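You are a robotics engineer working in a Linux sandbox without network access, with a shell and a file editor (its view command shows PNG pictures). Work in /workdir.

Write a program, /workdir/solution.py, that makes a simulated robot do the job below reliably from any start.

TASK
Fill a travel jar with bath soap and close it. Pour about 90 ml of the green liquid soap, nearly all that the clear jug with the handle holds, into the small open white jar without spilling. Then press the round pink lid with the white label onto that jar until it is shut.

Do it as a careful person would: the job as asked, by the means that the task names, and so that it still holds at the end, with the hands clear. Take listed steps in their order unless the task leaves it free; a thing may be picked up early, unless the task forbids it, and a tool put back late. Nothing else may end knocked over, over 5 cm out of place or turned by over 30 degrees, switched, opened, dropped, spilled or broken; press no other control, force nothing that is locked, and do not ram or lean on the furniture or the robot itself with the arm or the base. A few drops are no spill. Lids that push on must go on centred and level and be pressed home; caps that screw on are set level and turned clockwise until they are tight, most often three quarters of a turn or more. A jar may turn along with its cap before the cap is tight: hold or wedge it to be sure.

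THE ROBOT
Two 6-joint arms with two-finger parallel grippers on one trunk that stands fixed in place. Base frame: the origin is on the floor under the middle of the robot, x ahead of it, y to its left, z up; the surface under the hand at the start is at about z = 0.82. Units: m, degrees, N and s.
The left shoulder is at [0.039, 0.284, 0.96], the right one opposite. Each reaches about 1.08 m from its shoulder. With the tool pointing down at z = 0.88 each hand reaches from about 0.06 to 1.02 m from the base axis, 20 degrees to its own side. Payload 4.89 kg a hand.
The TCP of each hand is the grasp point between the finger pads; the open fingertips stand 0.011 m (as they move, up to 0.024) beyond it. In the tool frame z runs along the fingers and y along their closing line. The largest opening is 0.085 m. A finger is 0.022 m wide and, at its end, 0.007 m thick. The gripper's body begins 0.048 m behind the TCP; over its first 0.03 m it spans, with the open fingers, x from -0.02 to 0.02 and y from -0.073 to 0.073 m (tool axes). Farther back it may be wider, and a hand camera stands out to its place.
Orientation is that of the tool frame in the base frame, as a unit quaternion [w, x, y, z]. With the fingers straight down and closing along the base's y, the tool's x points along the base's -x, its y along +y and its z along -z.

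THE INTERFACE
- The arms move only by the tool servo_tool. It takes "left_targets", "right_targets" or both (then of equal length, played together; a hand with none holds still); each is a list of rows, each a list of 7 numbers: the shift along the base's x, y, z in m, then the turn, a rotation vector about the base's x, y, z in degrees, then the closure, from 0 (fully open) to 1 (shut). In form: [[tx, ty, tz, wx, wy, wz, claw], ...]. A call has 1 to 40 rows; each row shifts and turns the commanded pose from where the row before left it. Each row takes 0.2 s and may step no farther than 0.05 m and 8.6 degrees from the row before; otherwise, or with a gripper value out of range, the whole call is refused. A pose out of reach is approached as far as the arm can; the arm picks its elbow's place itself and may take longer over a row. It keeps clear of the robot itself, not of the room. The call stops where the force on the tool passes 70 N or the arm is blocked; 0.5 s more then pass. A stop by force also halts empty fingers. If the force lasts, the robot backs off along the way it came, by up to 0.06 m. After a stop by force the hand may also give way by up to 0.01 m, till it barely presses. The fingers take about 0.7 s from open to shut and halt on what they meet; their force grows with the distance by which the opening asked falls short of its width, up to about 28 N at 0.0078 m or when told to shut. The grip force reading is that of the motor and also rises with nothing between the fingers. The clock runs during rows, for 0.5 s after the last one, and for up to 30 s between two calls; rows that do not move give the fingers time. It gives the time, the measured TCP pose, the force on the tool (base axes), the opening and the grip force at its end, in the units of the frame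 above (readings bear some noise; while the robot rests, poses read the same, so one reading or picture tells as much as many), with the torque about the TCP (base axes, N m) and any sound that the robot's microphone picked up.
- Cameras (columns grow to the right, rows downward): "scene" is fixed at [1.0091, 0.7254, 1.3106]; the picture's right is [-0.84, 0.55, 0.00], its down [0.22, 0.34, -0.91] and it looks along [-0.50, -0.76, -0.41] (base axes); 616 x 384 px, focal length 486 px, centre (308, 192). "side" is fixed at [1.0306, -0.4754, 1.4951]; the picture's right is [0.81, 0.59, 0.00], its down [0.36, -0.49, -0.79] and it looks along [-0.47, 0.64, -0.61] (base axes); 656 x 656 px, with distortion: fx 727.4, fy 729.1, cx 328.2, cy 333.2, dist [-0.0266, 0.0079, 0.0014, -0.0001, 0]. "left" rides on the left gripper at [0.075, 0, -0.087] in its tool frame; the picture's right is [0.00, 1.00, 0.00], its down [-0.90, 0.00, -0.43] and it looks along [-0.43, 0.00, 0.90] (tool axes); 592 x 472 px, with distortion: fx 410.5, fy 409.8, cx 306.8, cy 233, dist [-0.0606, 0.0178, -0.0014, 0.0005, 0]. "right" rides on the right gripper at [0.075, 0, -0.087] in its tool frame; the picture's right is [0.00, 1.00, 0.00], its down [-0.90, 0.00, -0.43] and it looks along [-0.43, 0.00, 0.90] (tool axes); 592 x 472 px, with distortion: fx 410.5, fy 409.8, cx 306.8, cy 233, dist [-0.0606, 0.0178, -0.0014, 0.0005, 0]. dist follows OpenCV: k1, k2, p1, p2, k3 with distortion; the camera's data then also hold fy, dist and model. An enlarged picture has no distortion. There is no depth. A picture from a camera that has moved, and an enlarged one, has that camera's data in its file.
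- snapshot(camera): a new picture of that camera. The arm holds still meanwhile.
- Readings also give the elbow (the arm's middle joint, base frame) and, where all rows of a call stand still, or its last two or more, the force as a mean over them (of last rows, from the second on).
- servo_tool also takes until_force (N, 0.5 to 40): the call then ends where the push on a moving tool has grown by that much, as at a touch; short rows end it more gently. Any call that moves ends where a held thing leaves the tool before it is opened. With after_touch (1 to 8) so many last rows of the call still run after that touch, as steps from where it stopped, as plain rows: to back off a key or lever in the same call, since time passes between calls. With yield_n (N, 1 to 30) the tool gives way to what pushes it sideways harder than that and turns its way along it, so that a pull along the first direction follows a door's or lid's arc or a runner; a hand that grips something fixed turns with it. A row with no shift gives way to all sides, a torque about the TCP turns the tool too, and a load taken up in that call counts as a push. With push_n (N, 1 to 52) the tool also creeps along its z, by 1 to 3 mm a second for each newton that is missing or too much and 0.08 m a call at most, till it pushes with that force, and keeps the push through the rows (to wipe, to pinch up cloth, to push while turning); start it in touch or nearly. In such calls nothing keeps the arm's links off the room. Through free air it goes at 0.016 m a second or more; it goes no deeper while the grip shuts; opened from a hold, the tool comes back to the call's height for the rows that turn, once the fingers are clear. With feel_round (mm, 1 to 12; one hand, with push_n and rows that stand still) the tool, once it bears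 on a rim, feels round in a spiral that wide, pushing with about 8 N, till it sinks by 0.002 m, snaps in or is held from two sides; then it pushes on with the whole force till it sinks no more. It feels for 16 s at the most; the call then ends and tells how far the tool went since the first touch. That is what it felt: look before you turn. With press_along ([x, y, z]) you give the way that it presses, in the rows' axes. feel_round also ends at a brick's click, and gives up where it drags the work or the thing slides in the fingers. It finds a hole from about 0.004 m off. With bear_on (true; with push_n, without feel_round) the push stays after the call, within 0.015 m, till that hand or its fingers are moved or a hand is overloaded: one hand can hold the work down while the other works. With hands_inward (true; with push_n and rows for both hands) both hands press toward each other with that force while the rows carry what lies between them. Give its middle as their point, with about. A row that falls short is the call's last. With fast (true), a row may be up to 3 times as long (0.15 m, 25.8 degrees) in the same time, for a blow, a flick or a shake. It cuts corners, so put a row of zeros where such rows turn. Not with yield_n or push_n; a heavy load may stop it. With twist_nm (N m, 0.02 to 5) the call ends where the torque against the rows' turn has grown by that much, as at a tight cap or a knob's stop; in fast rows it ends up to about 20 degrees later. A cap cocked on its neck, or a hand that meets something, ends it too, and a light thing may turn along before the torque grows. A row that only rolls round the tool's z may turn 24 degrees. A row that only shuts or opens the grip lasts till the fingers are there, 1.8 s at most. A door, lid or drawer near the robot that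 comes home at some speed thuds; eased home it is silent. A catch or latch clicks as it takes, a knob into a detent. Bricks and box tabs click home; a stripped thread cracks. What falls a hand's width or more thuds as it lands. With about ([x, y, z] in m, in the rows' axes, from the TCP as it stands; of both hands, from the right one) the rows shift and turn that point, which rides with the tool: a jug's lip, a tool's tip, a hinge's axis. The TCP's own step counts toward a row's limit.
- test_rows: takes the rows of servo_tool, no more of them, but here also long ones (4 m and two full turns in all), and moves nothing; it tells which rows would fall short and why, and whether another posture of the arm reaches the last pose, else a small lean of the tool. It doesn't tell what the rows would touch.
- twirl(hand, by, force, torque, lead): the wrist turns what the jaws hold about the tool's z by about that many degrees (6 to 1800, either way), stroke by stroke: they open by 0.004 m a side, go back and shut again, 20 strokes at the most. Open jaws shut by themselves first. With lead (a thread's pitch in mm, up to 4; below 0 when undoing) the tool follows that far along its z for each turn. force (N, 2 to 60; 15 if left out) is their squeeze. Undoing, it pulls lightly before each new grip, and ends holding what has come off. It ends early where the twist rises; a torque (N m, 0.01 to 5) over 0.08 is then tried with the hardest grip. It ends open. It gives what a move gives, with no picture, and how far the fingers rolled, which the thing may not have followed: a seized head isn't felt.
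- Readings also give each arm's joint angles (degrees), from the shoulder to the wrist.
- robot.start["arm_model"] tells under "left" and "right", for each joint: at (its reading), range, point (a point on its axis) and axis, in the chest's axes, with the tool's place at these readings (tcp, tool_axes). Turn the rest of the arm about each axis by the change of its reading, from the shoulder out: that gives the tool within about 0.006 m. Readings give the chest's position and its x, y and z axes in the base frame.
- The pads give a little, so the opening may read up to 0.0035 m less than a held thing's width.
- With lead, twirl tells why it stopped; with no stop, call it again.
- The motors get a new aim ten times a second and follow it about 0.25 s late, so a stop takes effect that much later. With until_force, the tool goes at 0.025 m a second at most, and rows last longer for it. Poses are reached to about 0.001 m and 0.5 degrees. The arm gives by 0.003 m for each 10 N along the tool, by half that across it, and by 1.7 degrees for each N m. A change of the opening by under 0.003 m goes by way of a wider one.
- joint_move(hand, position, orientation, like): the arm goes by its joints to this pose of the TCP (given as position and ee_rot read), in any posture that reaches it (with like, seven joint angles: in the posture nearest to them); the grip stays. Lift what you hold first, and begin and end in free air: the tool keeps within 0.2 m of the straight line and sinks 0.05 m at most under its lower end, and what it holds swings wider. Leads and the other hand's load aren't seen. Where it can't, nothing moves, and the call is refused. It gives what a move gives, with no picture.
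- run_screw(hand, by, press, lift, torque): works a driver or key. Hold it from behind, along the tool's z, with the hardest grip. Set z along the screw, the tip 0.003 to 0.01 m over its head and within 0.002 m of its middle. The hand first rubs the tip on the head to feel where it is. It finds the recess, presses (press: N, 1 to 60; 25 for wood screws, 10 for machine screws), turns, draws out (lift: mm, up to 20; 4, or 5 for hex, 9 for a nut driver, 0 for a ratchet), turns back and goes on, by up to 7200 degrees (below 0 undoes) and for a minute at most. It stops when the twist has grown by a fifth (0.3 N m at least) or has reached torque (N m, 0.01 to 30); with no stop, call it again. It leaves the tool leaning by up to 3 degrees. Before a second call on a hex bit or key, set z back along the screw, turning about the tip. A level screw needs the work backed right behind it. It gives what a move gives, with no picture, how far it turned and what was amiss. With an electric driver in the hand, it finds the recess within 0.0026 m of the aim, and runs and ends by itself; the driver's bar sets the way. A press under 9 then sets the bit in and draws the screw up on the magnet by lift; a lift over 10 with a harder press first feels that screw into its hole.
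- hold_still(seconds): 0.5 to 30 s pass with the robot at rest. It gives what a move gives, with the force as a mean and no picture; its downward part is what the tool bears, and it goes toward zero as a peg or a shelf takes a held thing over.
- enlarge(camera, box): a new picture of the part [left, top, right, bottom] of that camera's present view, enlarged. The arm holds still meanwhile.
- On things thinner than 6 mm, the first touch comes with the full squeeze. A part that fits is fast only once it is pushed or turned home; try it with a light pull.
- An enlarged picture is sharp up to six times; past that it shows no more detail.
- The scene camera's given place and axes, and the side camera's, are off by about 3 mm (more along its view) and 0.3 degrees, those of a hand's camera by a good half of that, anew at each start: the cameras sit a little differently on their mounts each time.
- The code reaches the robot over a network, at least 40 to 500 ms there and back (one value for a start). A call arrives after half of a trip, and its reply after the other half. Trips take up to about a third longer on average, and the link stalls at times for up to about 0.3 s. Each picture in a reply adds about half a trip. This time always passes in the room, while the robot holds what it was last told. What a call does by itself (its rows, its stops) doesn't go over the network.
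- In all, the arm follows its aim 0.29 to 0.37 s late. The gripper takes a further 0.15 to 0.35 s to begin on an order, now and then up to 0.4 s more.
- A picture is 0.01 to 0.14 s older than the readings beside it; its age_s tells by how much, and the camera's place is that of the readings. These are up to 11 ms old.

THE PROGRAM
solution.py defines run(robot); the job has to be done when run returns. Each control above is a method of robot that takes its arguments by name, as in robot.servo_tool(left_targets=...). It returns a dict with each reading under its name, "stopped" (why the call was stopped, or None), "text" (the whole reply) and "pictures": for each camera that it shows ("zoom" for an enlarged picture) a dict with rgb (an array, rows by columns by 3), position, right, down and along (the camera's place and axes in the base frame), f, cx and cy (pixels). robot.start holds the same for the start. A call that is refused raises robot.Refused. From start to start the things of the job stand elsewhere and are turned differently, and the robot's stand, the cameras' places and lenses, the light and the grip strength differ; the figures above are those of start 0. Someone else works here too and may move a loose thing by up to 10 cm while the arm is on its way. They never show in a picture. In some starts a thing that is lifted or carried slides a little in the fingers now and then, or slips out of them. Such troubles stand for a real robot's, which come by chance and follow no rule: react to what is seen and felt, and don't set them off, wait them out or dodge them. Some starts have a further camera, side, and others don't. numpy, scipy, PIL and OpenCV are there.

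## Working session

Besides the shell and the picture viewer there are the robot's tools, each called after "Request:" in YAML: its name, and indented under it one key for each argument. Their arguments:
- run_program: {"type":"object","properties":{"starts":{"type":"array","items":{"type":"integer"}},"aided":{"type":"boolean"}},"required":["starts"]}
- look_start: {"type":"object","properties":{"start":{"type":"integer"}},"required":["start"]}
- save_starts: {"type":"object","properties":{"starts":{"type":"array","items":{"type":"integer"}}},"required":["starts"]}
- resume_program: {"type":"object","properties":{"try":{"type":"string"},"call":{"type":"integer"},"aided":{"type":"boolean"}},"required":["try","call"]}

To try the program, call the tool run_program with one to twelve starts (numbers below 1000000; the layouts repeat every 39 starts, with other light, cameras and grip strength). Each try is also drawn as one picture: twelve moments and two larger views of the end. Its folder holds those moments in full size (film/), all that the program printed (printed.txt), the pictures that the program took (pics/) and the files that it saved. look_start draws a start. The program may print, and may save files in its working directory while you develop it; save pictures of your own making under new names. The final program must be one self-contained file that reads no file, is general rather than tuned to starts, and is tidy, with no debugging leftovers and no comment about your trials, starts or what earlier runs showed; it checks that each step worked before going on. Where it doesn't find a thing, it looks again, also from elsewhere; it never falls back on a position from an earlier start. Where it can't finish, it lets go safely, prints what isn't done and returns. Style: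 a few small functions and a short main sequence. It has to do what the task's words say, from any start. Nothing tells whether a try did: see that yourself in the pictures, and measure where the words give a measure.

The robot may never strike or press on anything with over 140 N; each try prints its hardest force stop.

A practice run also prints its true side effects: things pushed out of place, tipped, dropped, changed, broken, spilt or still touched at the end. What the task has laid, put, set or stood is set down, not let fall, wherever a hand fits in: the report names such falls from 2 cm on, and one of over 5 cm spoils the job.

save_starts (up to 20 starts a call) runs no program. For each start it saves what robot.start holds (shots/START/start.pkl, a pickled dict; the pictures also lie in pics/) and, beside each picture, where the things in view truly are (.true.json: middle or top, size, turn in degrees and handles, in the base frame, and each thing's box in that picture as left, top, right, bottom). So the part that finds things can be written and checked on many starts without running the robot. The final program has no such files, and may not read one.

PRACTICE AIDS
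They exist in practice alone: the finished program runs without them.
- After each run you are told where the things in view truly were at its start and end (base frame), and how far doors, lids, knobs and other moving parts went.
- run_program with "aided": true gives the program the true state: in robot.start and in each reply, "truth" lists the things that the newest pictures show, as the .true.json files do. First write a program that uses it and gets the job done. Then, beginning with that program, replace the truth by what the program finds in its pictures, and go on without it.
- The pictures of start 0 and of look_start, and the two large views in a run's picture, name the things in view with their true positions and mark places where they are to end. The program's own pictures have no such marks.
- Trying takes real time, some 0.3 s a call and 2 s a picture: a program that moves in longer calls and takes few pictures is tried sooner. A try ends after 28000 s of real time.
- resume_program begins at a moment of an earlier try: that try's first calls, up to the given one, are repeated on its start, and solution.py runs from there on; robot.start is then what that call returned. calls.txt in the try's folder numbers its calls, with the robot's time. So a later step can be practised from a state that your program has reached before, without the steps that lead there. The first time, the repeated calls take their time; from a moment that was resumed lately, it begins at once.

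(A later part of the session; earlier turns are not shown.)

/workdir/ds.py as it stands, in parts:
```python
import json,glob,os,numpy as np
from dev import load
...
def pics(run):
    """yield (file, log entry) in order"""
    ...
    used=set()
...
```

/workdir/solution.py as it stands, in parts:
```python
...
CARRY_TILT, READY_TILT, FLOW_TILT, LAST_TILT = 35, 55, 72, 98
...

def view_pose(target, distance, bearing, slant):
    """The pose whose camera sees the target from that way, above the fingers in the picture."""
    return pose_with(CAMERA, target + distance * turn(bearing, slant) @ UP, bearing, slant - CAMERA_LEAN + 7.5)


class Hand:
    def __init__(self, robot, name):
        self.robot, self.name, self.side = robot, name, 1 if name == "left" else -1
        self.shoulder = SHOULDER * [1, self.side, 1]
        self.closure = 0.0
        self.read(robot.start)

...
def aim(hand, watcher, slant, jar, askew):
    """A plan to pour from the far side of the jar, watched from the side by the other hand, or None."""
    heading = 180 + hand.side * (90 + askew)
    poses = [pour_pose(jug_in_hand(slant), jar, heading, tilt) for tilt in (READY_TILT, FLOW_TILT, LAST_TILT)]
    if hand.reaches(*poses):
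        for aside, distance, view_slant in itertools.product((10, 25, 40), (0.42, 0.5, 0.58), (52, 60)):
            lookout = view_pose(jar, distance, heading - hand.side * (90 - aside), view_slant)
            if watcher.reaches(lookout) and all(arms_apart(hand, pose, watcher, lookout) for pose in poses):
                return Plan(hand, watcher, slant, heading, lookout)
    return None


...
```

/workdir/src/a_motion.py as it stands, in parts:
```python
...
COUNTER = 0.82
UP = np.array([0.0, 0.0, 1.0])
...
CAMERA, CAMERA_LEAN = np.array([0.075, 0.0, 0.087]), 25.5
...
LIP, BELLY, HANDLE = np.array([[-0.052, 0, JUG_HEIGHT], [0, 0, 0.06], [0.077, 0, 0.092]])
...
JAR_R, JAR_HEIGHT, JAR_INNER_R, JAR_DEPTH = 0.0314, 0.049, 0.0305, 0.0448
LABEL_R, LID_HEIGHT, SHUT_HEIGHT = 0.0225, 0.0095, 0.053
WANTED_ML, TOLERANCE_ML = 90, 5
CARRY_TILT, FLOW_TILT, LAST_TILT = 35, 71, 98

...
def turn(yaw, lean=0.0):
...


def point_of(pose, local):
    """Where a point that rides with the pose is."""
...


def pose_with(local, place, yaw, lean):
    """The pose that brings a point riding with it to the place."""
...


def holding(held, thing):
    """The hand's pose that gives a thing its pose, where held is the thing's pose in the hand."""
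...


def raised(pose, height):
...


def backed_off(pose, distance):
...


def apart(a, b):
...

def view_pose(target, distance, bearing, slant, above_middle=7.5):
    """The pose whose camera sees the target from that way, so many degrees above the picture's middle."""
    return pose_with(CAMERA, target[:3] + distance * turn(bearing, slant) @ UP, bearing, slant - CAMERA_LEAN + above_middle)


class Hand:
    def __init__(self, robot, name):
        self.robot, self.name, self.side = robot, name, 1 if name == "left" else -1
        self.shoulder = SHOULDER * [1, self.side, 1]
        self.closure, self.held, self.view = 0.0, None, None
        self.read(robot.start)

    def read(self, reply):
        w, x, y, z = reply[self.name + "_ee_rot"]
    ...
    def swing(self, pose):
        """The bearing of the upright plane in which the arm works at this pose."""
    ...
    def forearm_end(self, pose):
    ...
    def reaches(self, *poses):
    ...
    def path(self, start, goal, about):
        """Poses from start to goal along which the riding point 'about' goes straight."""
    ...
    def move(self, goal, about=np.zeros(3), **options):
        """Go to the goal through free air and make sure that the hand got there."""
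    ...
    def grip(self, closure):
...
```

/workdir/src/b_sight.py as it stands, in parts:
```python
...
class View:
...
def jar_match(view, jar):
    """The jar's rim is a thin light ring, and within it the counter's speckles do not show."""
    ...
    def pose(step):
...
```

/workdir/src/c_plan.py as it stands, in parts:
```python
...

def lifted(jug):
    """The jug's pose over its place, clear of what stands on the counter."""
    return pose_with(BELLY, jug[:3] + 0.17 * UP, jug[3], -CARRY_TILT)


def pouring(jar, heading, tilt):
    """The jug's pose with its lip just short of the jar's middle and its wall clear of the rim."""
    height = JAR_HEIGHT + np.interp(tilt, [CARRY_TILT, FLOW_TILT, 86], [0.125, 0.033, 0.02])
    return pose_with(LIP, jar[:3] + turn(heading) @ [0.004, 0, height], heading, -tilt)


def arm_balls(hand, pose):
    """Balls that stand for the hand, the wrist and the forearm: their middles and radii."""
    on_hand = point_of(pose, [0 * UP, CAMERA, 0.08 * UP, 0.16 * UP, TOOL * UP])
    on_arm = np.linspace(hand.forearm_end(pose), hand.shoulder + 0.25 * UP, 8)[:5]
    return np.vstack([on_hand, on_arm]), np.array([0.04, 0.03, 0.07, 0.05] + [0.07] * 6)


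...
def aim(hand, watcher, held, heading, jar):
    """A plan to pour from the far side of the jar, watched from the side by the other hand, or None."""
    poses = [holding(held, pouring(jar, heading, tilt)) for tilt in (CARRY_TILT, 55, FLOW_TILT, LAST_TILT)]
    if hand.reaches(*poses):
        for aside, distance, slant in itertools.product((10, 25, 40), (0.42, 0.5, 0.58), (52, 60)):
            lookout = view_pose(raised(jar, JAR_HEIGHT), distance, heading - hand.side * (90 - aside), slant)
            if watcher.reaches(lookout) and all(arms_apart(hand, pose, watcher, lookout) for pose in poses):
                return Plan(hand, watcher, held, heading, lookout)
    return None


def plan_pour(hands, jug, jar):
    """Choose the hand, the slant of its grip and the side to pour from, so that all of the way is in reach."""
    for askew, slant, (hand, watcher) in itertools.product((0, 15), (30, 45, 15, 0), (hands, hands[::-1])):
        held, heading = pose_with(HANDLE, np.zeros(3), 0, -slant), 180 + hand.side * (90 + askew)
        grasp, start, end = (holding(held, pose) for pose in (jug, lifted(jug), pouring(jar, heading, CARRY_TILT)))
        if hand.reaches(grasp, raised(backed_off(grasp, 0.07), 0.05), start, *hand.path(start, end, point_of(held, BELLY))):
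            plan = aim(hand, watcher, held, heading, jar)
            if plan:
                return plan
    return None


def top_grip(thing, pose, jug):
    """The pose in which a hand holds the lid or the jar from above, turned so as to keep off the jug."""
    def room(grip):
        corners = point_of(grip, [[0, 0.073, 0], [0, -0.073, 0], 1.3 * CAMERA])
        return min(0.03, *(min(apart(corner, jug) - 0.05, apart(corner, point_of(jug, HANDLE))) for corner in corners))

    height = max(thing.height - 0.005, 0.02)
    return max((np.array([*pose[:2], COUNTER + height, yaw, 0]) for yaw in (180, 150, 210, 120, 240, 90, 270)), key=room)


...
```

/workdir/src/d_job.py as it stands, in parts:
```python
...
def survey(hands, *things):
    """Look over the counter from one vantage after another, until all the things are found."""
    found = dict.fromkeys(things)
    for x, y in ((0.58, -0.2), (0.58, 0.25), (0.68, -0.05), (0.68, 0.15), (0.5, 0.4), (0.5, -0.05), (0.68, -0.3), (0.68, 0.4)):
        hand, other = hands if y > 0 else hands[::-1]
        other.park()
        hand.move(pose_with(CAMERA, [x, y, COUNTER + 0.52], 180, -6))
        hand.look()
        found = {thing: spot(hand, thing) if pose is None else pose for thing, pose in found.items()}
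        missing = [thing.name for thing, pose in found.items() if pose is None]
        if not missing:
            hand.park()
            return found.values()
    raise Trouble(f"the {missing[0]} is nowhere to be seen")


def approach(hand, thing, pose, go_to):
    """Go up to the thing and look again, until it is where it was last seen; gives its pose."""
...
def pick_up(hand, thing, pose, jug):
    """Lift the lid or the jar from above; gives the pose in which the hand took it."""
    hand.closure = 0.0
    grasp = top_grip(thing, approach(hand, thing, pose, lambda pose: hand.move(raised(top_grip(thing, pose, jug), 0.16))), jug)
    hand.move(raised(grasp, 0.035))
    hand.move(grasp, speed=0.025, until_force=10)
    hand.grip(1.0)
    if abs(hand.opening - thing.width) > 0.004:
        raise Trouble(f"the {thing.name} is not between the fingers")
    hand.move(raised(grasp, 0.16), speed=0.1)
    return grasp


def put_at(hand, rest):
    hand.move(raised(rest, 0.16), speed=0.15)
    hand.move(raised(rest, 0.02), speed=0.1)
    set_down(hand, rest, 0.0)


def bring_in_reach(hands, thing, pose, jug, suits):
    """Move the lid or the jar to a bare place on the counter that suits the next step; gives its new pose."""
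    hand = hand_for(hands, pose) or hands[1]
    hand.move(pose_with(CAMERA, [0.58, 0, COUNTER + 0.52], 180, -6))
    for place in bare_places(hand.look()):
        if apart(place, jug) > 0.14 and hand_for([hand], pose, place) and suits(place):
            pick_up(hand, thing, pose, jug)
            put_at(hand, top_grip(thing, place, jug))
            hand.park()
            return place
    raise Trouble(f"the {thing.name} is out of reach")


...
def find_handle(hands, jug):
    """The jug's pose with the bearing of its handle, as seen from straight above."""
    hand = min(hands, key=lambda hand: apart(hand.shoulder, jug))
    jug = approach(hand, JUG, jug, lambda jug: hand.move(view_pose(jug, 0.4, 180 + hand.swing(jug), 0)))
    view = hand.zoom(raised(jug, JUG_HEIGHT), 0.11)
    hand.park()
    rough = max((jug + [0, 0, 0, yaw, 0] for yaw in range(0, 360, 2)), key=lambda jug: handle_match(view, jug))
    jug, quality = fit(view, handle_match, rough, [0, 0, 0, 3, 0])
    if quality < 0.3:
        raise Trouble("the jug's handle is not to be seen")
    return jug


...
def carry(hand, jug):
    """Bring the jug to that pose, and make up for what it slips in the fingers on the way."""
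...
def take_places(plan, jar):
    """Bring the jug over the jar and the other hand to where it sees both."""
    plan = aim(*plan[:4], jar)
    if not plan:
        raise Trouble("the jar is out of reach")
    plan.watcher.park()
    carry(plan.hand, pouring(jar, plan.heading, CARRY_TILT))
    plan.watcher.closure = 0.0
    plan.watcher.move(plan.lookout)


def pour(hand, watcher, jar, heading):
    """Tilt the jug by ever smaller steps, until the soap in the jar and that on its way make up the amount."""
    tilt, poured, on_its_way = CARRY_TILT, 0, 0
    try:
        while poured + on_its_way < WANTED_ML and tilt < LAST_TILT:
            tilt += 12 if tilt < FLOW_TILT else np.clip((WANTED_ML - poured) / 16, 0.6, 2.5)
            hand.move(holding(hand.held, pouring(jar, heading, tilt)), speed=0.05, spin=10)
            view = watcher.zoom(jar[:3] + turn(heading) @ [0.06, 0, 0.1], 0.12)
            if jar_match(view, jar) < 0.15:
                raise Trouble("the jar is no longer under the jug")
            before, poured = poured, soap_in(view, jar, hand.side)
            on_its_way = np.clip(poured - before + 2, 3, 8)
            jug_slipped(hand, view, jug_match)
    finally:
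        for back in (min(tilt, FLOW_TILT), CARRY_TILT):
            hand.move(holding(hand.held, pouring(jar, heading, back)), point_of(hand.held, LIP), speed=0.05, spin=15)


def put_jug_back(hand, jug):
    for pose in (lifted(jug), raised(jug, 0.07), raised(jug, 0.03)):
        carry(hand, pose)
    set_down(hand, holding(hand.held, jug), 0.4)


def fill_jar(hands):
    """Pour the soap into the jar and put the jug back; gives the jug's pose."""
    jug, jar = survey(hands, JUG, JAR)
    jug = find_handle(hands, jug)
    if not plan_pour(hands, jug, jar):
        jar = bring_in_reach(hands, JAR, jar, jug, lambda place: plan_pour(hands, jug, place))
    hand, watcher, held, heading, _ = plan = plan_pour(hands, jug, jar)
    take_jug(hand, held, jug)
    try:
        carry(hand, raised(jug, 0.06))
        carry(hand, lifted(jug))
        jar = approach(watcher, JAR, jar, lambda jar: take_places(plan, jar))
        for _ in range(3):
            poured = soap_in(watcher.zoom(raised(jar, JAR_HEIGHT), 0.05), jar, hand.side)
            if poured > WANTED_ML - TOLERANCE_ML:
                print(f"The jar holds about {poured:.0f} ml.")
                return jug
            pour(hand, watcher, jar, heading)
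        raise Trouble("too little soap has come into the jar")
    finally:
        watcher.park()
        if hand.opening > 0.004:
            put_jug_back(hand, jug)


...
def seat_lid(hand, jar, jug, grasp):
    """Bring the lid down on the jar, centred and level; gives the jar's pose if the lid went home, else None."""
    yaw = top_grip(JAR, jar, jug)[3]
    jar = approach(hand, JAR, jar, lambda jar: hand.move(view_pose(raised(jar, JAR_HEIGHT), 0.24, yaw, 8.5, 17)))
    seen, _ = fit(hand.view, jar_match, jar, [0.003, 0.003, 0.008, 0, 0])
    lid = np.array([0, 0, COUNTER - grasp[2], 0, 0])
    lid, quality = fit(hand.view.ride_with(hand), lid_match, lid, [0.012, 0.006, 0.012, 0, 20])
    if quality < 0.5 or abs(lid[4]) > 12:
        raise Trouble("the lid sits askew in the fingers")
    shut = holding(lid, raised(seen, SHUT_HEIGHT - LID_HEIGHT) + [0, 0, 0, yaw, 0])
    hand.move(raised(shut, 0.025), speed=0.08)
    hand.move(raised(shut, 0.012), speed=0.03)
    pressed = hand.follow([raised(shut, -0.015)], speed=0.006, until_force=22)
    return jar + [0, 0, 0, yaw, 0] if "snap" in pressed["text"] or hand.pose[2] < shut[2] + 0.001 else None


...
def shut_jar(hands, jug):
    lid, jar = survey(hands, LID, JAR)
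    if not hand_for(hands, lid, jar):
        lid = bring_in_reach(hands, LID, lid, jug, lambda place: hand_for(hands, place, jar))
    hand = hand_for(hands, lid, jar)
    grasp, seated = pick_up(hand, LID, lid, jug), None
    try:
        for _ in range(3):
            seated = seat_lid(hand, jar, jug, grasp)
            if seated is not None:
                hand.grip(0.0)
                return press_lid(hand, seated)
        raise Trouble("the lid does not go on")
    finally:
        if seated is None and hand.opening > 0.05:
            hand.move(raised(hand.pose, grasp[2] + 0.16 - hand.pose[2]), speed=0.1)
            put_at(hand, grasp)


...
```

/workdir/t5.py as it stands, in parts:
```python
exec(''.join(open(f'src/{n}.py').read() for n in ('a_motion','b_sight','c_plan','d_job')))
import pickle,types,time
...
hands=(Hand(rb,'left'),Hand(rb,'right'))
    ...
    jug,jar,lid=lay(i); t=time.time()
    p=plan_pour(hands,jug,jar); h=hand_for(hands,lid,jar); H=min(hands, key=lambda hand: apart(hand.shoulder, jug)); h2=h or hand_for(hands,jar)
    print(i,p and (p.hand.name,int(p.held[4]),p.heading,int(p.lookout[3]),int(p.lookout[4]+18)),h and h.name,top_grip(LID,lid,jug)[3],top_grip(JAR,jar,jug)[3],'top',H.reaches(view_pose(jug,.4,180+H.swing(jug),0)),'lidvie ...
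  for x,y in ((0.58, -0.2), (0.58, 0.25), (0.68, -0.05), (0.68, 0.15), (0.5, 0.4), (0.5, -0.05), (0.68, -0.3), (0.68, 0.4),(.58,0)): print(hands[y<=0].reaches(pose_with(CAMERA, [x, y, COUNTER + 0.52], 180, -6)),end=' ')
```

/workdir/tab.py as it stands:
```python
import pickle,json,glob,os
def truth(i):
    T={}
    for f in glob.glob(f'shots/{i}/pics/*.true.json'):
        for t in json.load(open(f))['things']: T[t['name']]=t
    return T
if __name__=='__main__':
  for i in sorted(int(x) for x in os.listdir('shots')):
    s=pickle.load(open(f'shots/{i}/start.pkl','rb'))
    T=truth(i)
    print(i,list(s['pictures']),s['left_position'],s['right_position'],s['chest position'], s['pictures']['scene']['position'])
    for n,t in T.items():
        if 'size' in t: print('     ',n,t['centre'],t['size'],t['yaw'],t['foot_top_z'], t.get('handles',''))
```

```bash
cd /workdir && cat > ed.py <<'E'
def sub(name,old,new,count=1):
    p=f'/workdir/src/{name}.py'; s=open(p).read()
    assert s.count(old)>=1 and (count!=1 or s.count(old)==1),(name,s.count(old),old[:60])
    open(p,'w').write(s.replace(old,new))
def between(name,a,b,new):
    p=f'/workdir/src/{name}.py'; s=open(p).read(); i=s.index(a); j=s.index(b,i+1) if b else len(s)
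    open(p,'w').write(s[:i]+new+s[j:])
E
python - <<'E'
from ed import *
sub('a_motion',"CARRY_TILT, FLOW_TILT, LAST_TILT = 35, 71, 98","CARRY_TILT, READY_TILT, FLOW_TILT, LAST_TILT = 45, 55, 71, 98")
between('a_motion','def view_pose','class Hand','''def view_pose(target, distance, bearing, slant):
    """The pose whose camera sees the target from that way, above the fingers in the picture."""
    return pose_with(CAMERA, target[:3] + distance * turn(bearing, slant) @ UP, bearing, slant - CAMERA_LEAN + 7.5)


def over(grip):
    """The pose above an upright grip from which the camera sees its place past what the fingers hold."""
    return np.array([*point_of(grip, [-0.042, 0, COUNTER + 0.17 - grip[2]]), *grip[3:]])


''')
sub('c_plan',"[CARRY_TILT, FLOW_TILT, 86], [0.125, 0.033, 0.02]","[READY_TILT, FLOW_TILT, 86], [0.08, 0.033, 0.02]")
sub('c_plan',"(CARRY_TILT, 55, FLOW_TILT, LAST_TILT)","(READY_TILT, FLOW_TILT, LAST_TILT)")
sub('c_plan',"pouring(jar, heading, CARRY_TILT)","pouring(jar, heading, READY_TILT)")
between('c_plan','def top_grip',None,'''def top_grip(hand, thing, pose, jug):
    """The pose in which the hand holds the lid or the jar from above, turned so as to reach it and keep off the jug."""
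    def merit(grip):
        corners = point_of(grip, [[0, 0.073, 0], [0, -0.073, 0], 1.3 * CAMERA])
        room = min(min(apart(corner, jug) - 0.05, apart(corner, point_of(jug, HANDLE))) for corner in corners)
        return room > 0.01, hand.reaches(grip, over(grip)), min(room, 0.03)

    height = COUNTER + max(thing.height - 0.005, 0.02)
    return max((np.array([*pose[:2], height, yaw, 0]) for yaw in (180, 150, 210, 120, 240, 90, 270, 60, 300)), key=merit)


def hand_for(hands, jug, *places):
    """The nearer of the hands that reach all these places from above, or None."""
    able = (hand for hand in hands if hand.reaches(*(over(top_grip(hand, LID, place, jug)) for place in places)))
    return min(able, key=lambda hand: apart(hand.shoulder, places[0]), default=None)

''')
sub('d_job',"    for x, y in ((0.58, -0.2), (0.58, 0.25), (0.68, -0.05), (0.68, 0.15), (0.5, 0.4), (0.5, -0.05), (0.68, -0.3), (0.68, 0.4)):","    for y, lean in ((-0.2, -6), (0.25, -6), (-0.05, 8), (0.15, 8), (0.4, 0), (-0.3, 0)):")
sub('d_job',"pose_with(CAMERA, [x, y, COUNTER + 0.52], 180, -6)","pose_with(CAMERA, [0.58, y, COUNTER + 0.52], 180, lean)")
sub('d_job',"""    grasp = top_grip(thing, approach(hand, thing, pose, lambda pose: hand.move(raised(top_grip(thing, pose, jug), 0.16))), jug)
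    hand.move(raised(grasp, 0.035))
""","""    pose = approach(hand, thing, pose, lambda pose: hand.move(over(top_grip(hand, thing, pose, jug))))
    grasp = top_grip(hand, thing, pose, jug)
    hand.move(raised(grasp, 0.035))
""")
sub('d_job',"    hand.move(raised(grasp, 0.16), speed=0.1)\n","    hand.move(over(grasp), speed=0.1)\n")
sub('d_job',"    hand.move(raised(rest, 0.16), speed=0.15)\n","    hand.move(over(rest), speed=0.15)\n")
sub('d_job',"hand_for(hands, pose) or","hand_for(hands, jug, pose) or")
sub('d_job',"[0.58, 0, COUNTER + 0.52], 180, -6)","[0.52, 0, COUNTER + 0.5], 180, 0)")
sub('d_job',"hand_for([hand], pose, place)","hand_for([hand], jug, pose, place)")
sub('d_job',"top_grip(thing, place, jug)","top_grip(hand, thing, place, jug)")
sub('d_job',"""    hand = min(hands, key=lambda hand: apart(hand.shoulder, jug))
    jug = approach(hand, JUG, jug, lambda jug: hand.move(view_pose(jug, 0.4, 180 + hand.swing(jug), 0)))
""","""    hand = min(hands, key=lambda hand: apart(hand.shoulder, jug))
    jug = approach(hand, JUG, jug, lambda jug: hand.move(
        max((view_pose(jug, 0.4, 180 + hand.side * swivel, 0) for swivel in (0, 45, 90, 120)), key=hand.reaches)))
""")
sub('d_job',"pouring(jar, plan.heading, CARRY_TILT)","pouring(jar, plan.heading, READY_TILT)")
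sub('d_job',"on_its_way = CARRY_TILT, 0, 0","on_its_way = READY_TILT, 0, 0")
sub('d_job',"tilt += 12 if","tilt += 8 if")
sub('d_job',"(min(tilt, FLOW_TILT), CARRY_TILT)","(min(tilt, FLOW_TILT), READY_TILT)")
sub('d_job',"""    yaw = top_grip(JAR, jar, jug)[3]
    jar = approach(hand, JAR, jar, lambda jar: hand.move(view_pose(raised(jar, JAR_HEIGHT), 0.24, yaw, 8.5, 17)))
""","""    jar = approach(hand, JAR, jar, lambda jar: hand.move(over(top_grip(hand, JAR, jar, jug)), speed=0.15))
    jar[3] = hand.pose[3]
""")
sub('d_job',"SHUT_HEIGHT - LID_HEIGHT) + [0, 0, 0, yaw, 0])","SHUT_HEIGHT - LID_HEIGHT))")
sub('d_job',"return jar + [0, 0, 0, yaw, 0] if","return jar if")
sub('d_job',"hand_for(hands, lid, jar)","hand_for(hands, jug, lid, jar)",2)
sub('d_job',"hand_for(hands, place, jar)","hand_for(hands, jug, place, jar)")
sub('d_job',"hand.move(raised(hand.pose, grasp[2] + 0.16 - hand.pose[2]), speed=0.1)","hand.move(over(hand.pose), speed=0.1)")
s=open('t5.py').read()
s=s[:s.index("    p=plan_pour")]+'''    p=plan_pour(hands,jug,jar); h=hand_for(hands,jug,lid,jar)
    print(i,jar[:2],p and (p.hand.name,int(p.held[4]),p.heading,int(p.lookout[3]),int(p.lookout[4]+18)),h and (h.name,int(top_grip(h,LID,lid,jug)[3]),int(top_grip(h,JAR,jar,jug)[3])),end=' ')
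    if not p or p.held[4]!=-30:
        H=hands[0]; held=pose_with(HANDLE,np.zeros(3),0,-30); sp=lambda q: int(1000*np.linalg.norm(H.forearm_end(q)-H.shoulder))
        g,a,b=(holding(held,q) for q in (jug,lifted(jug),pouring(jar,270,55)))
        print('spans',sp(g),sp(raised(backed_off(g,.07),.05)),sp(a),max(map(sp,H.path(a,b,point_of(held,BELLY)))),[sp(holding(held,pouring(jar,270,t))) for t in (55,71,86,98)],end='')
    print()
  for x,y,l in ((.58,-0.2, -6), (.58,0.25, -6), (.58,-0.05, 8), (.58,0.15, 8), (.58,0.4, 0), (.58,-0.3, 0),(.52,0,0)): print(hands[y<=0].reaches(pose_with(CAMERA, [x, y, COUNTER + 0.52], 180, l)),end=' ')
'''
open('t5.py','w').write(s)
E
python t5.py
```

```text
0 [ 0.748 -0.034] ('left', -15, 270, 190, 52) ('right', 180, 180) spans 795 863 622 779 [779, 718, 676, 650]
1 [ 0.744 -0.05 ] ('left', -30, 270, 190, 52) ('right', 180, 180) 
2 [ 0.888 -0.263] ('right', -30, 90, 155, 60) ('right', 180, 120) 
3 [ 0.621 -0.015] ('left', -30, 270, 190, 52) ('right', 180, 180) 
4 [ 0.774 -0.025] ('left', -30, 270, 190, 60) ('right', 180, 180) 
5 [0.788 0.013] ('left', -30, 270, 190, 60) ('right', 180, 120) 
6 [0.642 0.062] ('left', -30, 270, 190, 60) ('right', 180, 180) 
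7 [0.77  0.177] ('left', -30, 270, 190, 60) None 
8 [ 0.873 -0.228] None ('right', 180, 120) spans 421 434 723 983 [983, 920, 876, 854]
9 [0.575 0.115] ('left', -30, 270, 190, 60) ('right', 180, 180) 
10 [ 0.739 -0.015] ('right', -30, 90, 170, 60) ('right', 180, 150) 
11 [0.685 0.049] ('left', -30, 270, 190, 60) ('right', 180, 180) 
12 [ 0.655 -0.056] ('left', -30, 270, 190, 52) ('right', 180, 180) 
13 [0.741 0.008] ('left', -30, 270, 190, 60) ('right', 180, 180) 
14 [ 0.742 -0.016] ('left', -30, 270, 190, 60) ('right', 180, 180) 
15 [0.798 0.079] None ('right', 180, 60) spans 783 851 614 831 [770, 719, 687, 669]
16 [0.802 0.043] None ('right', 180, 90) spans 500 526 726 822 [787, 734, 699, 678]
17 [0.642 0.151] ('left', -30, 270, 190, 60) ('right', 180, 180) 
18 [ 0.643 -0.013] ('left', -30, 270, 190, 52) ('right', 180, 180) 
19 [ 0.659 -0.005] ('left', -30, 270, 190, 52) ('right', 180, 180) 
20 [ 0.693 -0.05 ] ('left', -30, 270, 190, 52) ('right', 180, 180) 
21 [0.801 0.106] ('left', -30, 270, 190, 60) None 
22 [0.555 0.018] ('left', -30, 270, 190, 52) ('right', 180, 180) 
23 [0.6   0.168] ('left', -30, 270, 190, 60) ('right', 180, 180) 
24 [ 0.795 -0.077] None ('right', 180, 180) spans 397 432 649 838 [838, 777, 735, 711]
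25 [ 0.692 -0.073] ('left', -30, 270, 190, 52) ('right', 180, 180) 
26 [0.733 0.106] ('left', -30, 270, 190, 60) ('right', 180, 120) 
True True True True True True True 
```

```bash
cd /workdir && python - <<'E'
from ed import *
between('c_plan','def lifted','def arm_balls','''def lifted(jug, heading):
    """The jug's pose over its place, turned for pouring and clear of what stands on the counter."""
    return pose_with(BELLY, jug[:3] + 0.17 * UP, heading, -CARRY_TILT)


def pouring(jar, heading, tilt):
    """The jug's pose with its wall clear of the jar's rim and, once soap may flow, its lip over the jar's middle."""
    tilts = READY_TILT, FLOW_TILT, 86
    lip = [np.interp(tilt, tilts, [-0.045, 0.004, 0.004]), 0, JAR_HEIGHT + np.interp(tilt, tilts, [0.09, 0.033, 0.02])]
    return pose_with(LIP, jar[:3] + turn(heading) @ lip, heading, -tilt)


''')
between('c_plan','        grasp, start, end','            plan = aim','''        grasp, carried = holding(held, jug), holding(held, lifted(jug, heading))
        if hand.reaches(grasp, raised(backed_off(grasp, 0.07), 0.05), *hand.path(raised(grasp, 0.06), carried, point_of(held, BELLY))):
''')
sub('d_job',"def put_jug_back(hand, jug):\n    for pose in (lifted(jug),","def put_jug_back(hand, jug, heading):\n    for pose in (lifted(jug, heading),")
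sub('d_job',"carry(hand, lifted(jug))","carry(hand, lifted(jug, heading))")
sub('d_job',"            put_jug_back(hand, jug)","            put_jug_back(hand, jug, heading)")
E
sed -i 's/lifted(jug)/lifted(jug,270)/' t5.py; python t5.py | grep -v "'left', -30, 270"
cat > src/log.py <<'E'


# ================= development logging
import json as _json, time as _time, sys as _sys
np.set_printoptions(precision=4, suppress=True, linewidth=200)
TRUTH = {}
_LOG = open('log.txt', 'w')
def _log(*a): print(*a, file=_LOG, flush=True)
def _stack(k=2):
    f = _sys._getframe(k); st = []
    while f and f.f_code.co_name not in ('run', 'attempt'):
        if f.f_code.co_name not in ('play', '<lambda>', 'wrapped'): st.append(f.f_code.co_name)
        f = f.f_back
    return '<'.join(st[:3])
class _Logged:
    def __init__(s, robot):
        s._r = robot; s.start = robot.start; s.Refused = robot.Refused; s.n = 0; s.last = robot.start; s.pics = []
        s.note(robot.start, 'start')
    def note(s, r, name):
        for t in r.get('truth') or []: TRUTH[t['name']] = t
        keep = {k: TRUTH.get(k) for k in ('water jug', 'face cream jar', 'lid')}
        for cam in r['pictures']:
            s.pics.append(dict(n=s.n, cam=cam, truth=keep, fresh=[t['name'] for t in r.get('truth') or []], tag=name,
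                               pos=list(map(float, r['pictures'][cam]['position'])),
                               hands={h: [s.last[h + '_position'], s.last[h + '_ee_rot'], s.last[h + '_gripper_width']] for h in ('left', 'right')}))
            _json.dump(s.pics, open('piclog.json', 'w'))
    def __getattr__(s, name):
        def call(**kw):
            r = getattr(s._r, name)(**kw); s.n += 1
            if 'time_s' in r: s.last = r
            st = _stack(); s.note(r, st)
            h = 'left' if 'left_targets' in kw else 'right' if 'right_targets' in kw else kw.get('camera', '')
            line = f'#{s.n} {h[:1]} {st}'
            if 'time_s' in r and h:
                extra = [l[:100] for l in r['text'].split('\n') if not l.startswith(('left_', 'right_', 'chest', 'time_s', 'left joints', 'right joints'))]
                line += f" t={r['time_s']} p={r[h+'_position']} w={r[h+'_gripper_width']} F={r[h+'_wrist_force']} q={[round(q) for q in r[h+'_joint angles'][3:]]} {extra or ''}"
            for t in r.get('truth') or []:
                if t['name'] in ('water jug', 'face cream jar', 'lid'):
                    key = (t['centre'], t['yaw'], t['tilt'])
                    if s.__dict__.get(t['name']) != key:
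                        s.__dict__[t['name']] = key; line += f" | {t['name'][-3:]} {key}"
            _log(line)
            return r
        return call
def _trace(name, extra=None):
    inner = globals()[name]
    def wrapped(*a, **k):
        t = _time.process_time(); r = inner(*a, **k)
        _log('   ', name, extra(r, *a) if extra else r, f'({_time.process_time() - t:.1f}s)')
        return r
    globals()[name] = wrapped
def _held(r, hand, *a):
    out = f"{r} held {(point_of(hand.held, HANDLE) * 1e3).round(1)} {hand.held[4]:.1f}"
    j = TRUTH.get('water jug')
    if j:
        lean = -j['tilt'] - hand.pose[4]
        T = pose_with([.019, 0, .0627], (np.array(j['centre']) - hand.pose[:3]) @ hand.axes, 0, lean)
        out += f" true {(point_of(T, HANDLE) * 1e3).round(1)} {lean:.1f} tilt {j['tilt']}"
    return out
_trace('fit', lambda r, v, m, *a: f'{m.__name__} {r[0]} q={r[1]:.2f}')
_trace('spot', lambda r, h, t: f'{t.name} {r}')
_trace('soap_in', lambda r, v, j, s: f'{r:.1f} rim={jar_match(v, j):.2f}')
_trace('jug_slipped', _held)
_run = run
def run(robot):
    t = _time.process_time()
    _run(_Logged(robot))
    _log('cpu', _time.process_time() - t)
E
cat > mk.sh <<'E'
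cd /workdir; cat src/a_motion.py src/b_sight.py src/c_plan.py src/d_job.py > solution.py; [ "$1" = final ] || cat src/log.py >> solution.py; python -m py_compile solution.py; wc -l solution.py
E
sh mk.sh
```

```text
0 [ 0.748 -0.034] ('left', -15, 270, 190, 52) ('right', 180, 180) spans 795 863 654 759 [759, 718, 676, 650]
2 [ 0.888 -0.263] ('right', -30, 90, 155, 52) ('right', 180, 120) 
8 [ 0.873 -0.228] None ('right', 180, 120) spans 421 434 676 957 [957, 920, 876, 854]
10 [ 0.739 -0.015] ('right', -30, 90, 170, 52) ('right', 180, 150) 
15 [0.798 0.079] ('left', -15, 270, 190, 52) ('right', 180, 60) spans 783 851 632 756 [756, 719, 687, 669]
24 [ 0.795 -0.077] ('left', -15, 270, 190, 52) ('right', 180, 180) spans 397 432 614 817 [817, 777, 735, 711]
True True True True True True True 
723 solution.py
```

Request:
run_program:
  starts: [1,5,8]
  aided: true

```text
start 1: the program ran to its end; ended at 221 s after 94 calls; force stops 0; side effects: none; picture: runs/007_start1/film.png
truly, at the start (base frame, m): water jug middle [0.624, 0.231, 0.883], turned -19.0 degrees; face cream jar middle [0.744, -0.05, 0.845], turned 90.0 degrees; lid middle [0.7, -0.18, 0.825], turned 0.0 degrees; sink stopper middle [0.87, 0.215, 0.835], turned 0.0 degrees
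truly, at the end (base frame, m): water jug middle [0.627, 0.232, 0.883], turned -19.0 degrees; face cream jar middle [0.744, -0.05, 0.845], turned 90.0 degrees; hand towel middle [0.33, -0.666, 1.06], its own corners [[0.519, -0.655, 0.871], [0.143, -0.661, 0.874], [0.145, -0.685, 0.902], [0.504, -0.682, 0.905]], 5% lying open
truly, parts that move: hair dryer switch slides from 0 (shut) to 12 (open) mm: -0 at the start, -0 to -0 on the way, -0 at the end; makeup drawer slides from 0 (shut) to 370 (open) mm: 0 at the start, 0 to 0 on the way, 0 at the end; jewelry cleaner start key slides from 0 (shut) to 2 (open) mm: -0 at the start, -0 to -0 on the way, -0 at the end; jewelry cleaner lid turns from 0 (shut) to 105 (open) degrees: -0 at the start, -0 to -0 on the way, -0 at the end; curling iron clamp turns from 0 (shut) to 18 (open) degrees: -0 at the start, -0 to -0 on the way, -0 at the end; hair drawer slides from 0 (shut) to 370 (open) mm: 0 at the start, 0 to 0 on the way, 0 at the end; curling iron switch slides from 0 (shut) to 12 (open) mm: 0 at the start, 0 to 0 on the way, 0 at the end
The jar holds about 91 ml.
The jar is filled and shut.

start 5: the program ran to its end; ended at 202 s after 120 calls; force stops 0; side effects: none; picture: runs/007_start5/film.png
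truly, at the start (base frame, m): water jug middle [0.623, 0.114, 0.883], turned -165.0 degrees; face cream jar middle [0.788, 0.013, 0.845], turned 2.0 degrees; lid middle [0.7, -0.18, 0.825], turned 0.0 degrees
truly, at the end (base frame, m): water jug middle [0.618, 0.111, 0.883], turned -165.0 degrees; face cream jar middle [0.788, 0.013, 0.845], turned 2.0 degrees; hand towel middle [0.33, -0.666, 1.06], its own corners [[0.519, -0.655, 0.871], [0.143, -0.661, 0.874], [0.145, -0.685, 0.902], [0.504, -0.682, 0.905]], 5% lying open
truly, parts that move: hair dryer switch slides from 0 (shut) to 12 (open) mm: -0 at the start, -0 to -0 on the way, -0 at the end; curling iron clamp turns from 0 (shut) to 18 (open) degrees: -0 at the start, -0 to -0 on the way, -0 at the end; jewelry cleaner start key slides from 0 (shut) to 2 (open) mm: -0 at the start, -0 to -0 on the way, -0 at the end; makeup drawer slides from 0 (shut) to 370 (open) mm: 0 at the start, 0 to 0 on the way, 0 at the end; hair drawer slides from 0 (shut) to 370 (open) mm: 0 at the start, 0 to 0 on the way, 0 at the end; jewelry cleaner lid turns from 0 (shut) to 105 (open) degrees: -0 at the start, -0 to -0 on the way, -0 at the end; curling iron switch slides from 0 (shut) to 12 (open) mm: 0 at the start, 0 to 0 on the way, 0 at the end
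The jar holds about 94 ml.
Trying again, as the right hand was held up: stopped in row 8 (right hand): the held thing left the tool; the commanded pose is now the measured one.
Trying again, as the right hand was held up: stopped in row 8 (right hand): the held thing left the tool; the commanded pose is now the measured one.
The jar is filled and shut.

start 8: the program ran to its end; ended at 220 s after 129 calls; force stops 0; side effects: cream jar was pushed out of place; picture: runs/007_start8/film.png
truly, at the start (base frame, m): water jug middle [0.714, 0.28, 0.883], turned 77.0 degrees; face cream jar middle [0.873, -0.228, 0.845], turned 73.0 degrees; hand towel middle [0.38, -0.616, 1.06], its own corners [[0.569, -0.605, 0.871], [0.193, -0.611, 0.874], [0.195, -0.635, 0.902], [0.554, -0.632, 0.905]], 5% lying open; sink stopper middle [0.92, 0.265, 0.835], turned 0.0 degrees; lid middle [0.75, -0.13, 0.825], turned 0.0 degrees; sponge middle [0.95, 0.11, 0.836]
truly, at the end (base frame, m): water jug middle [0.719, 0.277, 0.883], turned 77.0 degrees; face cream jar middle [0.69, 0.002, 0.845], turned 74.0 degrees; hand towel middle [0.38, -0.616, 1.06], its own corners [[0.569, -0.605, 0.871], [0.193, -0.611, 0.874], [0.195, -0.635, 0.902], [0.554, -0.632, 0.905]], 5% lying open
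truly, parts that move: hair dryer switch slides from 0 (shut) to 12 (open) mm: -0 at the start, -0 to -0 on the way, -0 at the end; jewelry cleaner start key slides from 0 (shut) to 2 (open) mm: -0 at the start, -0 to -0 on the way, -0 at the end; jewelry cleaner lid turns from 0 (shut) to 105 (open) degrees: -0 at the start, -0 to -0 on the way, -0 at the end; hair drawer slides from 0 (shut) to 370 (open) mm: 0 at the start, 0 to 0 on the way, 0 at the end; nail lamp tray slides from 0 (shut) to 105 (open) mm: 0 at the start, 0 to 0 on the way, 0 at the end; curling iron clamp turns from 0 (shut) to 18 (open) degrees: -0 at the start, -0 to -0 on the way, -0 at the end; curling iron switch slides from 0 (shut) to 12 (open) mm: 0 at the start, 0 to 0 on the way, 0 at the end; makeup drawer slides from 0 (shut) to 370 (open) mm: 0 at the start, 0 to 0 on the way, 0 at the end
Trying again, as the right hand was held up: stopped in row 7 (right hand): the force on the tool changed by as much as was asked; the commanded pose now lies on the row's line, as far along as the tool got.
The jar holds about 94 ml.
The jar is filled and shut.
```

```bash
cd /workdir && for s in 1 5 8; do echo == $s; grep -E 'jug_slipped' runs/007_start$s/log.txt | tr -s ' ' | sed 's/ jug_slipped//; s/ (.*//' | awk '{k=$0; sub(/true.*/,"",k); if (k!=p || NR%6==0) print NR, $0; p=k}'; grep soap_in runs/007_start$s/log.txt | awk '{printf "%s ", $2}'; echo; grep -E 'jug_slipped' runs/007_start$s/log.txt | sed -E 's/.*tilt ([0-9]+).*/\1/' | tr '\n' ' '; tail -1 runs/007_start$s/log.txt; done; grep -E 'pick_up|seat_lid' runs/007_start5/log.txt | grep -v 'look<\|zoom<' | sed -E 's/q=\[[^]]*\]//; s/F=\[[^]]*\]//; s/follow<//' | cut -c1-220 | head -16
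```

```text
== 1
1  False held [0. 0. 0.] -30.0 true [ 1.1 1. -0.8] -29.8 tilt 0
3  True held [-5.8 2.2 -9.2] -34.3 true [-0.2 0.3 -8.7] -33.4 tilt 58
4  False held [-5.8 2.2 -9.2] -34.3 true [-0.9 0.2 -8.2] -34.0 tilt 55
6  False held [-5.8 2.2 -9.2] -34.3 true [-0.3 0.2 -8.9] -33.2 tilt 70
12  False held [-5.8 2.2 -9.2] -34.3 true [-1. -0.1 -8.9] -33.2 tilt 85
15  True held [ -4.1 0.8 -10. ] -40.3 true [ 0.6 0.1 -8.8] -39.8 tilt 5
16  False held [ -4.1 0.8 -10. ] -40.3 true [ 0.7 -0.3 -8.1] -40.2 tilt 0
0.0 0.0 0.0 0.0 0.0 0.0 33.6 54.7 76.3 85.0 90.6 
0 45 58 55 62 70 73 75 78 80 82 85 86 44 5 0 0 cpu 29.433395848
== 5
1  True held [ 21.6 1.4 -19.4] -46.8 true [ 24.1 0.3 -18.4] -45.8 tilt 16
2  False held [ 21.6 1.4 -19.4] -46.8 true [ 22.7 0.5 -18.3] -46.6 tilt 0
5  True held [ 23.4 5. -26.2] -41.4 true [ 22.5 -0.4 -25.3] -42.8 tilt 59
6  False held [ 23.4 5. -26.2] -41.4 true [ 22.5 -0.2 -25.6] -42.3 tilt 72
12  False held [ 23.4 5. -26.2] -41.4 true [ 22.3 0.6 -24.6] -42.7 tilt 86
0.0 0.0 0.0 0.0 0.0 31.6 46.2 69.0 81.8 88.8 94.1 
16 0 44 55 59 72 75 77 80 82 85 86 86 46 1 1 cpu 29.421795574999997
== 8
1  False held [0. 0. 0.] -30.0 true [ 0.3 -0.3 1.3] -29.9 tilt 0
6  False held [0. 0. 0.] -30.0 true [-0.5 -0.9 1.5] -30.5 tilt 74
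12  False held [0. 0. 0.] -30.0 true [-1.3 0.1 -1.3] -28.3 tilt 86
0.0 0.0 0.0 0.0 0.0 0.0 0.0 42.1 64.6 79.5 88.0 93.8 
0 45 55 63 71 74 76 77 79 82 84 86 86 42 1 1 cpu 26.135254838999998
#73 r move<pick_up t=117.3 p=[0.6989, -0.1809, 0.8749] w=0.0851   
#74 r move<pick_up t=119.4 p=[0.7035, -0.1814, 0.84] w=0.0851   
#75 r grip<pick_up<shut_jar t=121.5 p=[0.7035, -0.1813, 0.8402] w=0.0723    | lid ([0.7, -0.181, 0.825], 0.0, 0)
#76 r move<pick_up t=124.2 p=[0.7433, -0.1802, 0.9908] w=0.0   ['heard: thud', 'stopped in row 8 (right hand): the held thing left the tool; the commanded pose is now the measured '] | lid ([0.729, -0.181, 0.825], 12.0, 
#88 r move<pick_up t=141.5 p=[0.7332, -0.1809, 0.8736] w=0.0851   
#89 r move<pick_up t=143.6 p=[0.7292, -0.1817, 0.8411] w=0.0851   
#90 r grip<pick_up<shut_jar t=145.7 p=[0.7293, -0.1818, 0.8412] w=0.0707    | lid ([0.729, -0.182, 0.825], 12.0, 0)
#91 r move<pick_up t=148.2 p=[0.7729, -0.1803, 0.9888] w=0.0191   ['heard: thud', 'stopped in row 8 (right hand): the held thing left the tool; the commanded pose is now the measured '] | lid ([0.782, -0.117, 0.825], 12.
#103 r move<pick_up t=166.6 p=[0.7825, -0.1158, 0.8759] w=0.0851   
#104 r move<pick_up t=168.8 p=[0.7836, -0.1173, 0.8387] w=0.0851   
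#105 r grip<pick_up<shut_jar t=170.9 p=[0.7835, -0.1172, 0.8387] w=0.0708   
#106 r move<pick_up t=173.1 p=[0.8267, -0.1185, 0.9905] w=0.0703    | lid ([0.825, -0.118, 0.971], 11.0, 0)
#110 r move<seat_lid t=179.2 p=[0.7888, 0.0125, 0.912] w=0.0703    | lid ([0.788, 0.014, 0.893], -49.0, 1)
#111 r move<seat_lid t=180.5 p=[0.789, 0.0104, 0.8998] w=0.0703    | lid ([0.788, 0.012, 0.881], -49.0, 1)
#112 r seat_lid<shut_jar t=185.4 p=[0.7889, 0.0113, 0.8873] w=0.0703   ['heard: snap', 'stopped in row 22 (right hand): the force on the tool changed by as much as was asked; the commanded'] | lid ([0.788, 0.013, 0.868],
```

```bash
cd /workdir && cat > lg.sh <<'E'
# lg.sh run pattern
grep -E "$2" runs/$1/log.txt | grep -vE '^#[0-9]+ . (look|zoom)<[^|]*$' | sed -E 's/q=\[[^]]*\]//; s/follow<//; s/stopped in row/row/; s/the force on the tool changed[^]]*/touch/; s/ \([0-9.]+s\)//' | tr -s ' ' | cut -c1-${3:-200}
E
sh lg.sh 007_start8 '.' | sed -n '16,44p'; sh lg.sh 007_start1 '.' | tail -22
```

```text
#15 r move<bring_in_reach t=24.8 p=[0.5948, -0.0026, 1.2351] w=0.0851 F=[0.7, -0.4, 0.6] 
#17 r move<approach t=28.0 p=[0.8963, -0.2636, 0.9897] w=0.0851 F=[1.0, 0.3, -0.5] 
 fit jar_match [ 0.8726 -0.2288 0.82 0. 0. ] q=0.93
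 spot jar [ 0.8726 -0.2288 0.82 0. 0. ]
#20 r move<pick_up t=29.9 p=[0.872, -0.2279, 0.8986] w=0.0851 F=[-0.1, 0.6, -0.4] | jar ([0.825, -0.213, 0.845], 70.0, 0)
#21 r move<pick_up t=31.9 p=[0.8727, -0.2288, 0.8796] w=0.0851 F=[1.7, 0.1, 3.0] ['row 7 (right hand): touch] | jar ([0.825, -0.213, 0.845], 70.0, 1)
#22 r park t=33.4 p=[0.8724, -0.2299, 1.0281] w=0.0851 F=[0.3, 0.0, -0.1] | jar ([0.825, -0.213, 0.845], 70.0, 0)
#23 r move<park t=37.1 p=[0.421, -0.379, 1.1215] w=0.0851 F=[-0.4, -0.1, -0.8] 
#24 r move<survey t=39.7 p=[0.646, -0.2012, 1.2453] w=0.0851 F=[0.6, 0.2, -0.3] 
 spot jug None
 fit jar_match [ 0.8262 -0.2136 0.82 0. 0. ] q=0.95
 spot jar [ 0.8262 -0.2136 0.82 0. 0. ]
#27 r move<park t=42.9 p=[0.4173, -0.3786, 1.1185] w=0.0851 F=[-0.8, 0.0, 0.5] 
#28 l move<survey t=45.5 p=[0.6461, 0.2478, 1.2469] w=0.0848 F=[0.0, 0.2, -0.3] 
 fit jug_match [0.7331 0.2759 0.82 0. 0. ] q=0.58
 spot jug [0.7331 0.2759 0.82 0. 0. ]
#31 l move<park t=48.5 p=[0.4206, 0.4613, 1.1186] w=0.0848 F=[0.2, 0.4, 0.2] 
#32 l move<approach t=51.8 p=[0.7641, 0.3092, 1.1143] w=0.0848 F=[-0.6, -0.3, -0.1] 
 fit jug_match [0.7331 0.2745 0.82 0. 0. ] q=0.68
 spot jug [0.7331 0.2745 0.82 0. 0. ]
#36 l move<park t=55.6 p=[0.4209, 0.459, 1.1185] w=0.0848 F=[-0.3, 0.1, 0.0] 
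 fit handle_match [ 0.7331 0.2745 0.82 166.8482 0. ] q=0.80
#37 r move<bring_in_reach t=59.5 p=[0.5963, -0.0021, 1.235] w=0.0851 F=[-0.2, 0.2, 0.2] 
#39 r move<approach t=62.7 p=[0.8691, -0.2111, 0.9886] w=0.0851 F=[-0.2, -0.1, -0.3] 
 fit jar_match [ 0.8243 -0.2141 0.82 0. 0. ] q=0.95
 spot jar [ 0.8243 -0.2141 0.82 0. 0. ]
#42 r move<pick_up t=65.4 p=[0.8254, -0.2144, 0.8992] w=0.0851 F=[0.7, 0.1, -0.3] 
#43 r move<pick_up t=67.8 p=[0.824, -0.2145, 0.8641] w=0.0851 F=[0.4, 0.1, 0.3] 
#44 r grip<pick_up<bring_in_reach t=70.1 p=[0.8236, -0.2146, 0.8637] w=0.0628 F=[0.0, 1.2, -0.7] | jar ([0.825, -0.215, 0.845], 70.0, 0)
#77 r move<pick_up t=178.1 p=[0.6994, -0.1817, 0.8748] w=0.0853 F=[0.3, -0.2, 0.8] 
#78 r move<pick_up t=180.7 p=[0.6991, -0.1793, 0.8403] w=0.0853 F=[0.2, -0.1, -0.8] 
#79 r grip<pick_up<shut_jar t=183.5 p=[0.6991, -0.1793, 0.8405] w=0.0719 F=[0.3, -0.9, 0.0] | lid ([0.7, -0.179, 0.825], 0.0, 0)
#80 r move<pick_up t=186.3 p=[0.7405, -0.1799, 0.9895] w=0.0719 F=[-0.6, -0.3, 0.8] | lid ([0.741, -0.18, 0.974], 0.0, 0)
#81 r move<approach t=188.5 p=[0.7856, -0.0515, 0.99] w=0.0717 F=[-0.2, 0.2, 0.8] | lid ([0.787, -0.052, 0.972], -5.0, 0)
#83 r zoom<spot<approach | lid ([0.787, -0.052, 0.972], -5.0, 1)
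 fit jar_match [ 0.7431 -0.0502 0.82 0. 0. ] q=0.94
 spot jar [ 0.7431 -0.0502 0.82 0. 0. ]
 fit jar_match [ 0.7437 -0.0502 0.8162 179.9991 0. ] q=0.88
 fit lid_match [-0.001 -0.0004 -0.0255 0. 0.3198] q=0.75
#84 r move<seat_lid t=193.2 p=[0.7429, -0.0511, 0.9102] w=0.0717 F=[-0.2, -0.5, 0.1] | lid ([0.744, -0.051, 0.893], -5.0, 0)
#85 r move<seat_lid t=194.9 p=[0.7432, -0.05, 0.8973] w=0.0717 F=[0.3, 0.5, -0.3] | lid ([0.744, -0.05, 0.88], -5.0, 1)
#86 r seat_lid<shut_jar t=200.4 p=[0.7433, -0.0499, 0.8846] w=0.0717 F=[-0.4, -0.3, 2.1] ['heard: snap', 'row 22 (right hand): touch] | lid ([0.744, -0.05, 0.868], -5.0, 0)
#87 r grip<shut_jar t=202.3 p=[0.7433, -0.0499, 0.8842] w=0.085 F=[0.7, 0.5, -0.4] 
#88 r move<press_lid t=204.4 p=[0.7428, -0.0503, 0.9167] w=0.085 F=[-0.1, -0.4, 1.0] 
#89 r grip<press_lid<shut_jar t=207.1 p=[0.7427, -0.0501, 0.9169] w=0.0001 F=[0.2, -0.3, 0.5] 
#90 r press_lid<shut_jar t=212.6 p=[0.7435, -0.0505, 0.897] w=0.0001 F=[0.0, 0.7, 1.7] ['row 22 (right hand): touch]
#91 r move<press_lid t=214.8 p=[0.7424, -0.0504, 0.9663] w=0.0848 F=[0.7, -0.2, -0.4] 
 fit lid_match [ 0.7434 -0.0497 0.8605 179.9991 -0.3427] q=0.68
#93 r park t=217.4 p=[0.7415, -0.0505, 1.0291] w=0.0848 F=[-0.1, 0.5, 0.2] 
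#94 r move<park t=221.0 p=[0.4208, -0.3799, 1.1201] w=0.0848 F=[0.4, -0.4, 0.5] 
cpu 29.433395848
```

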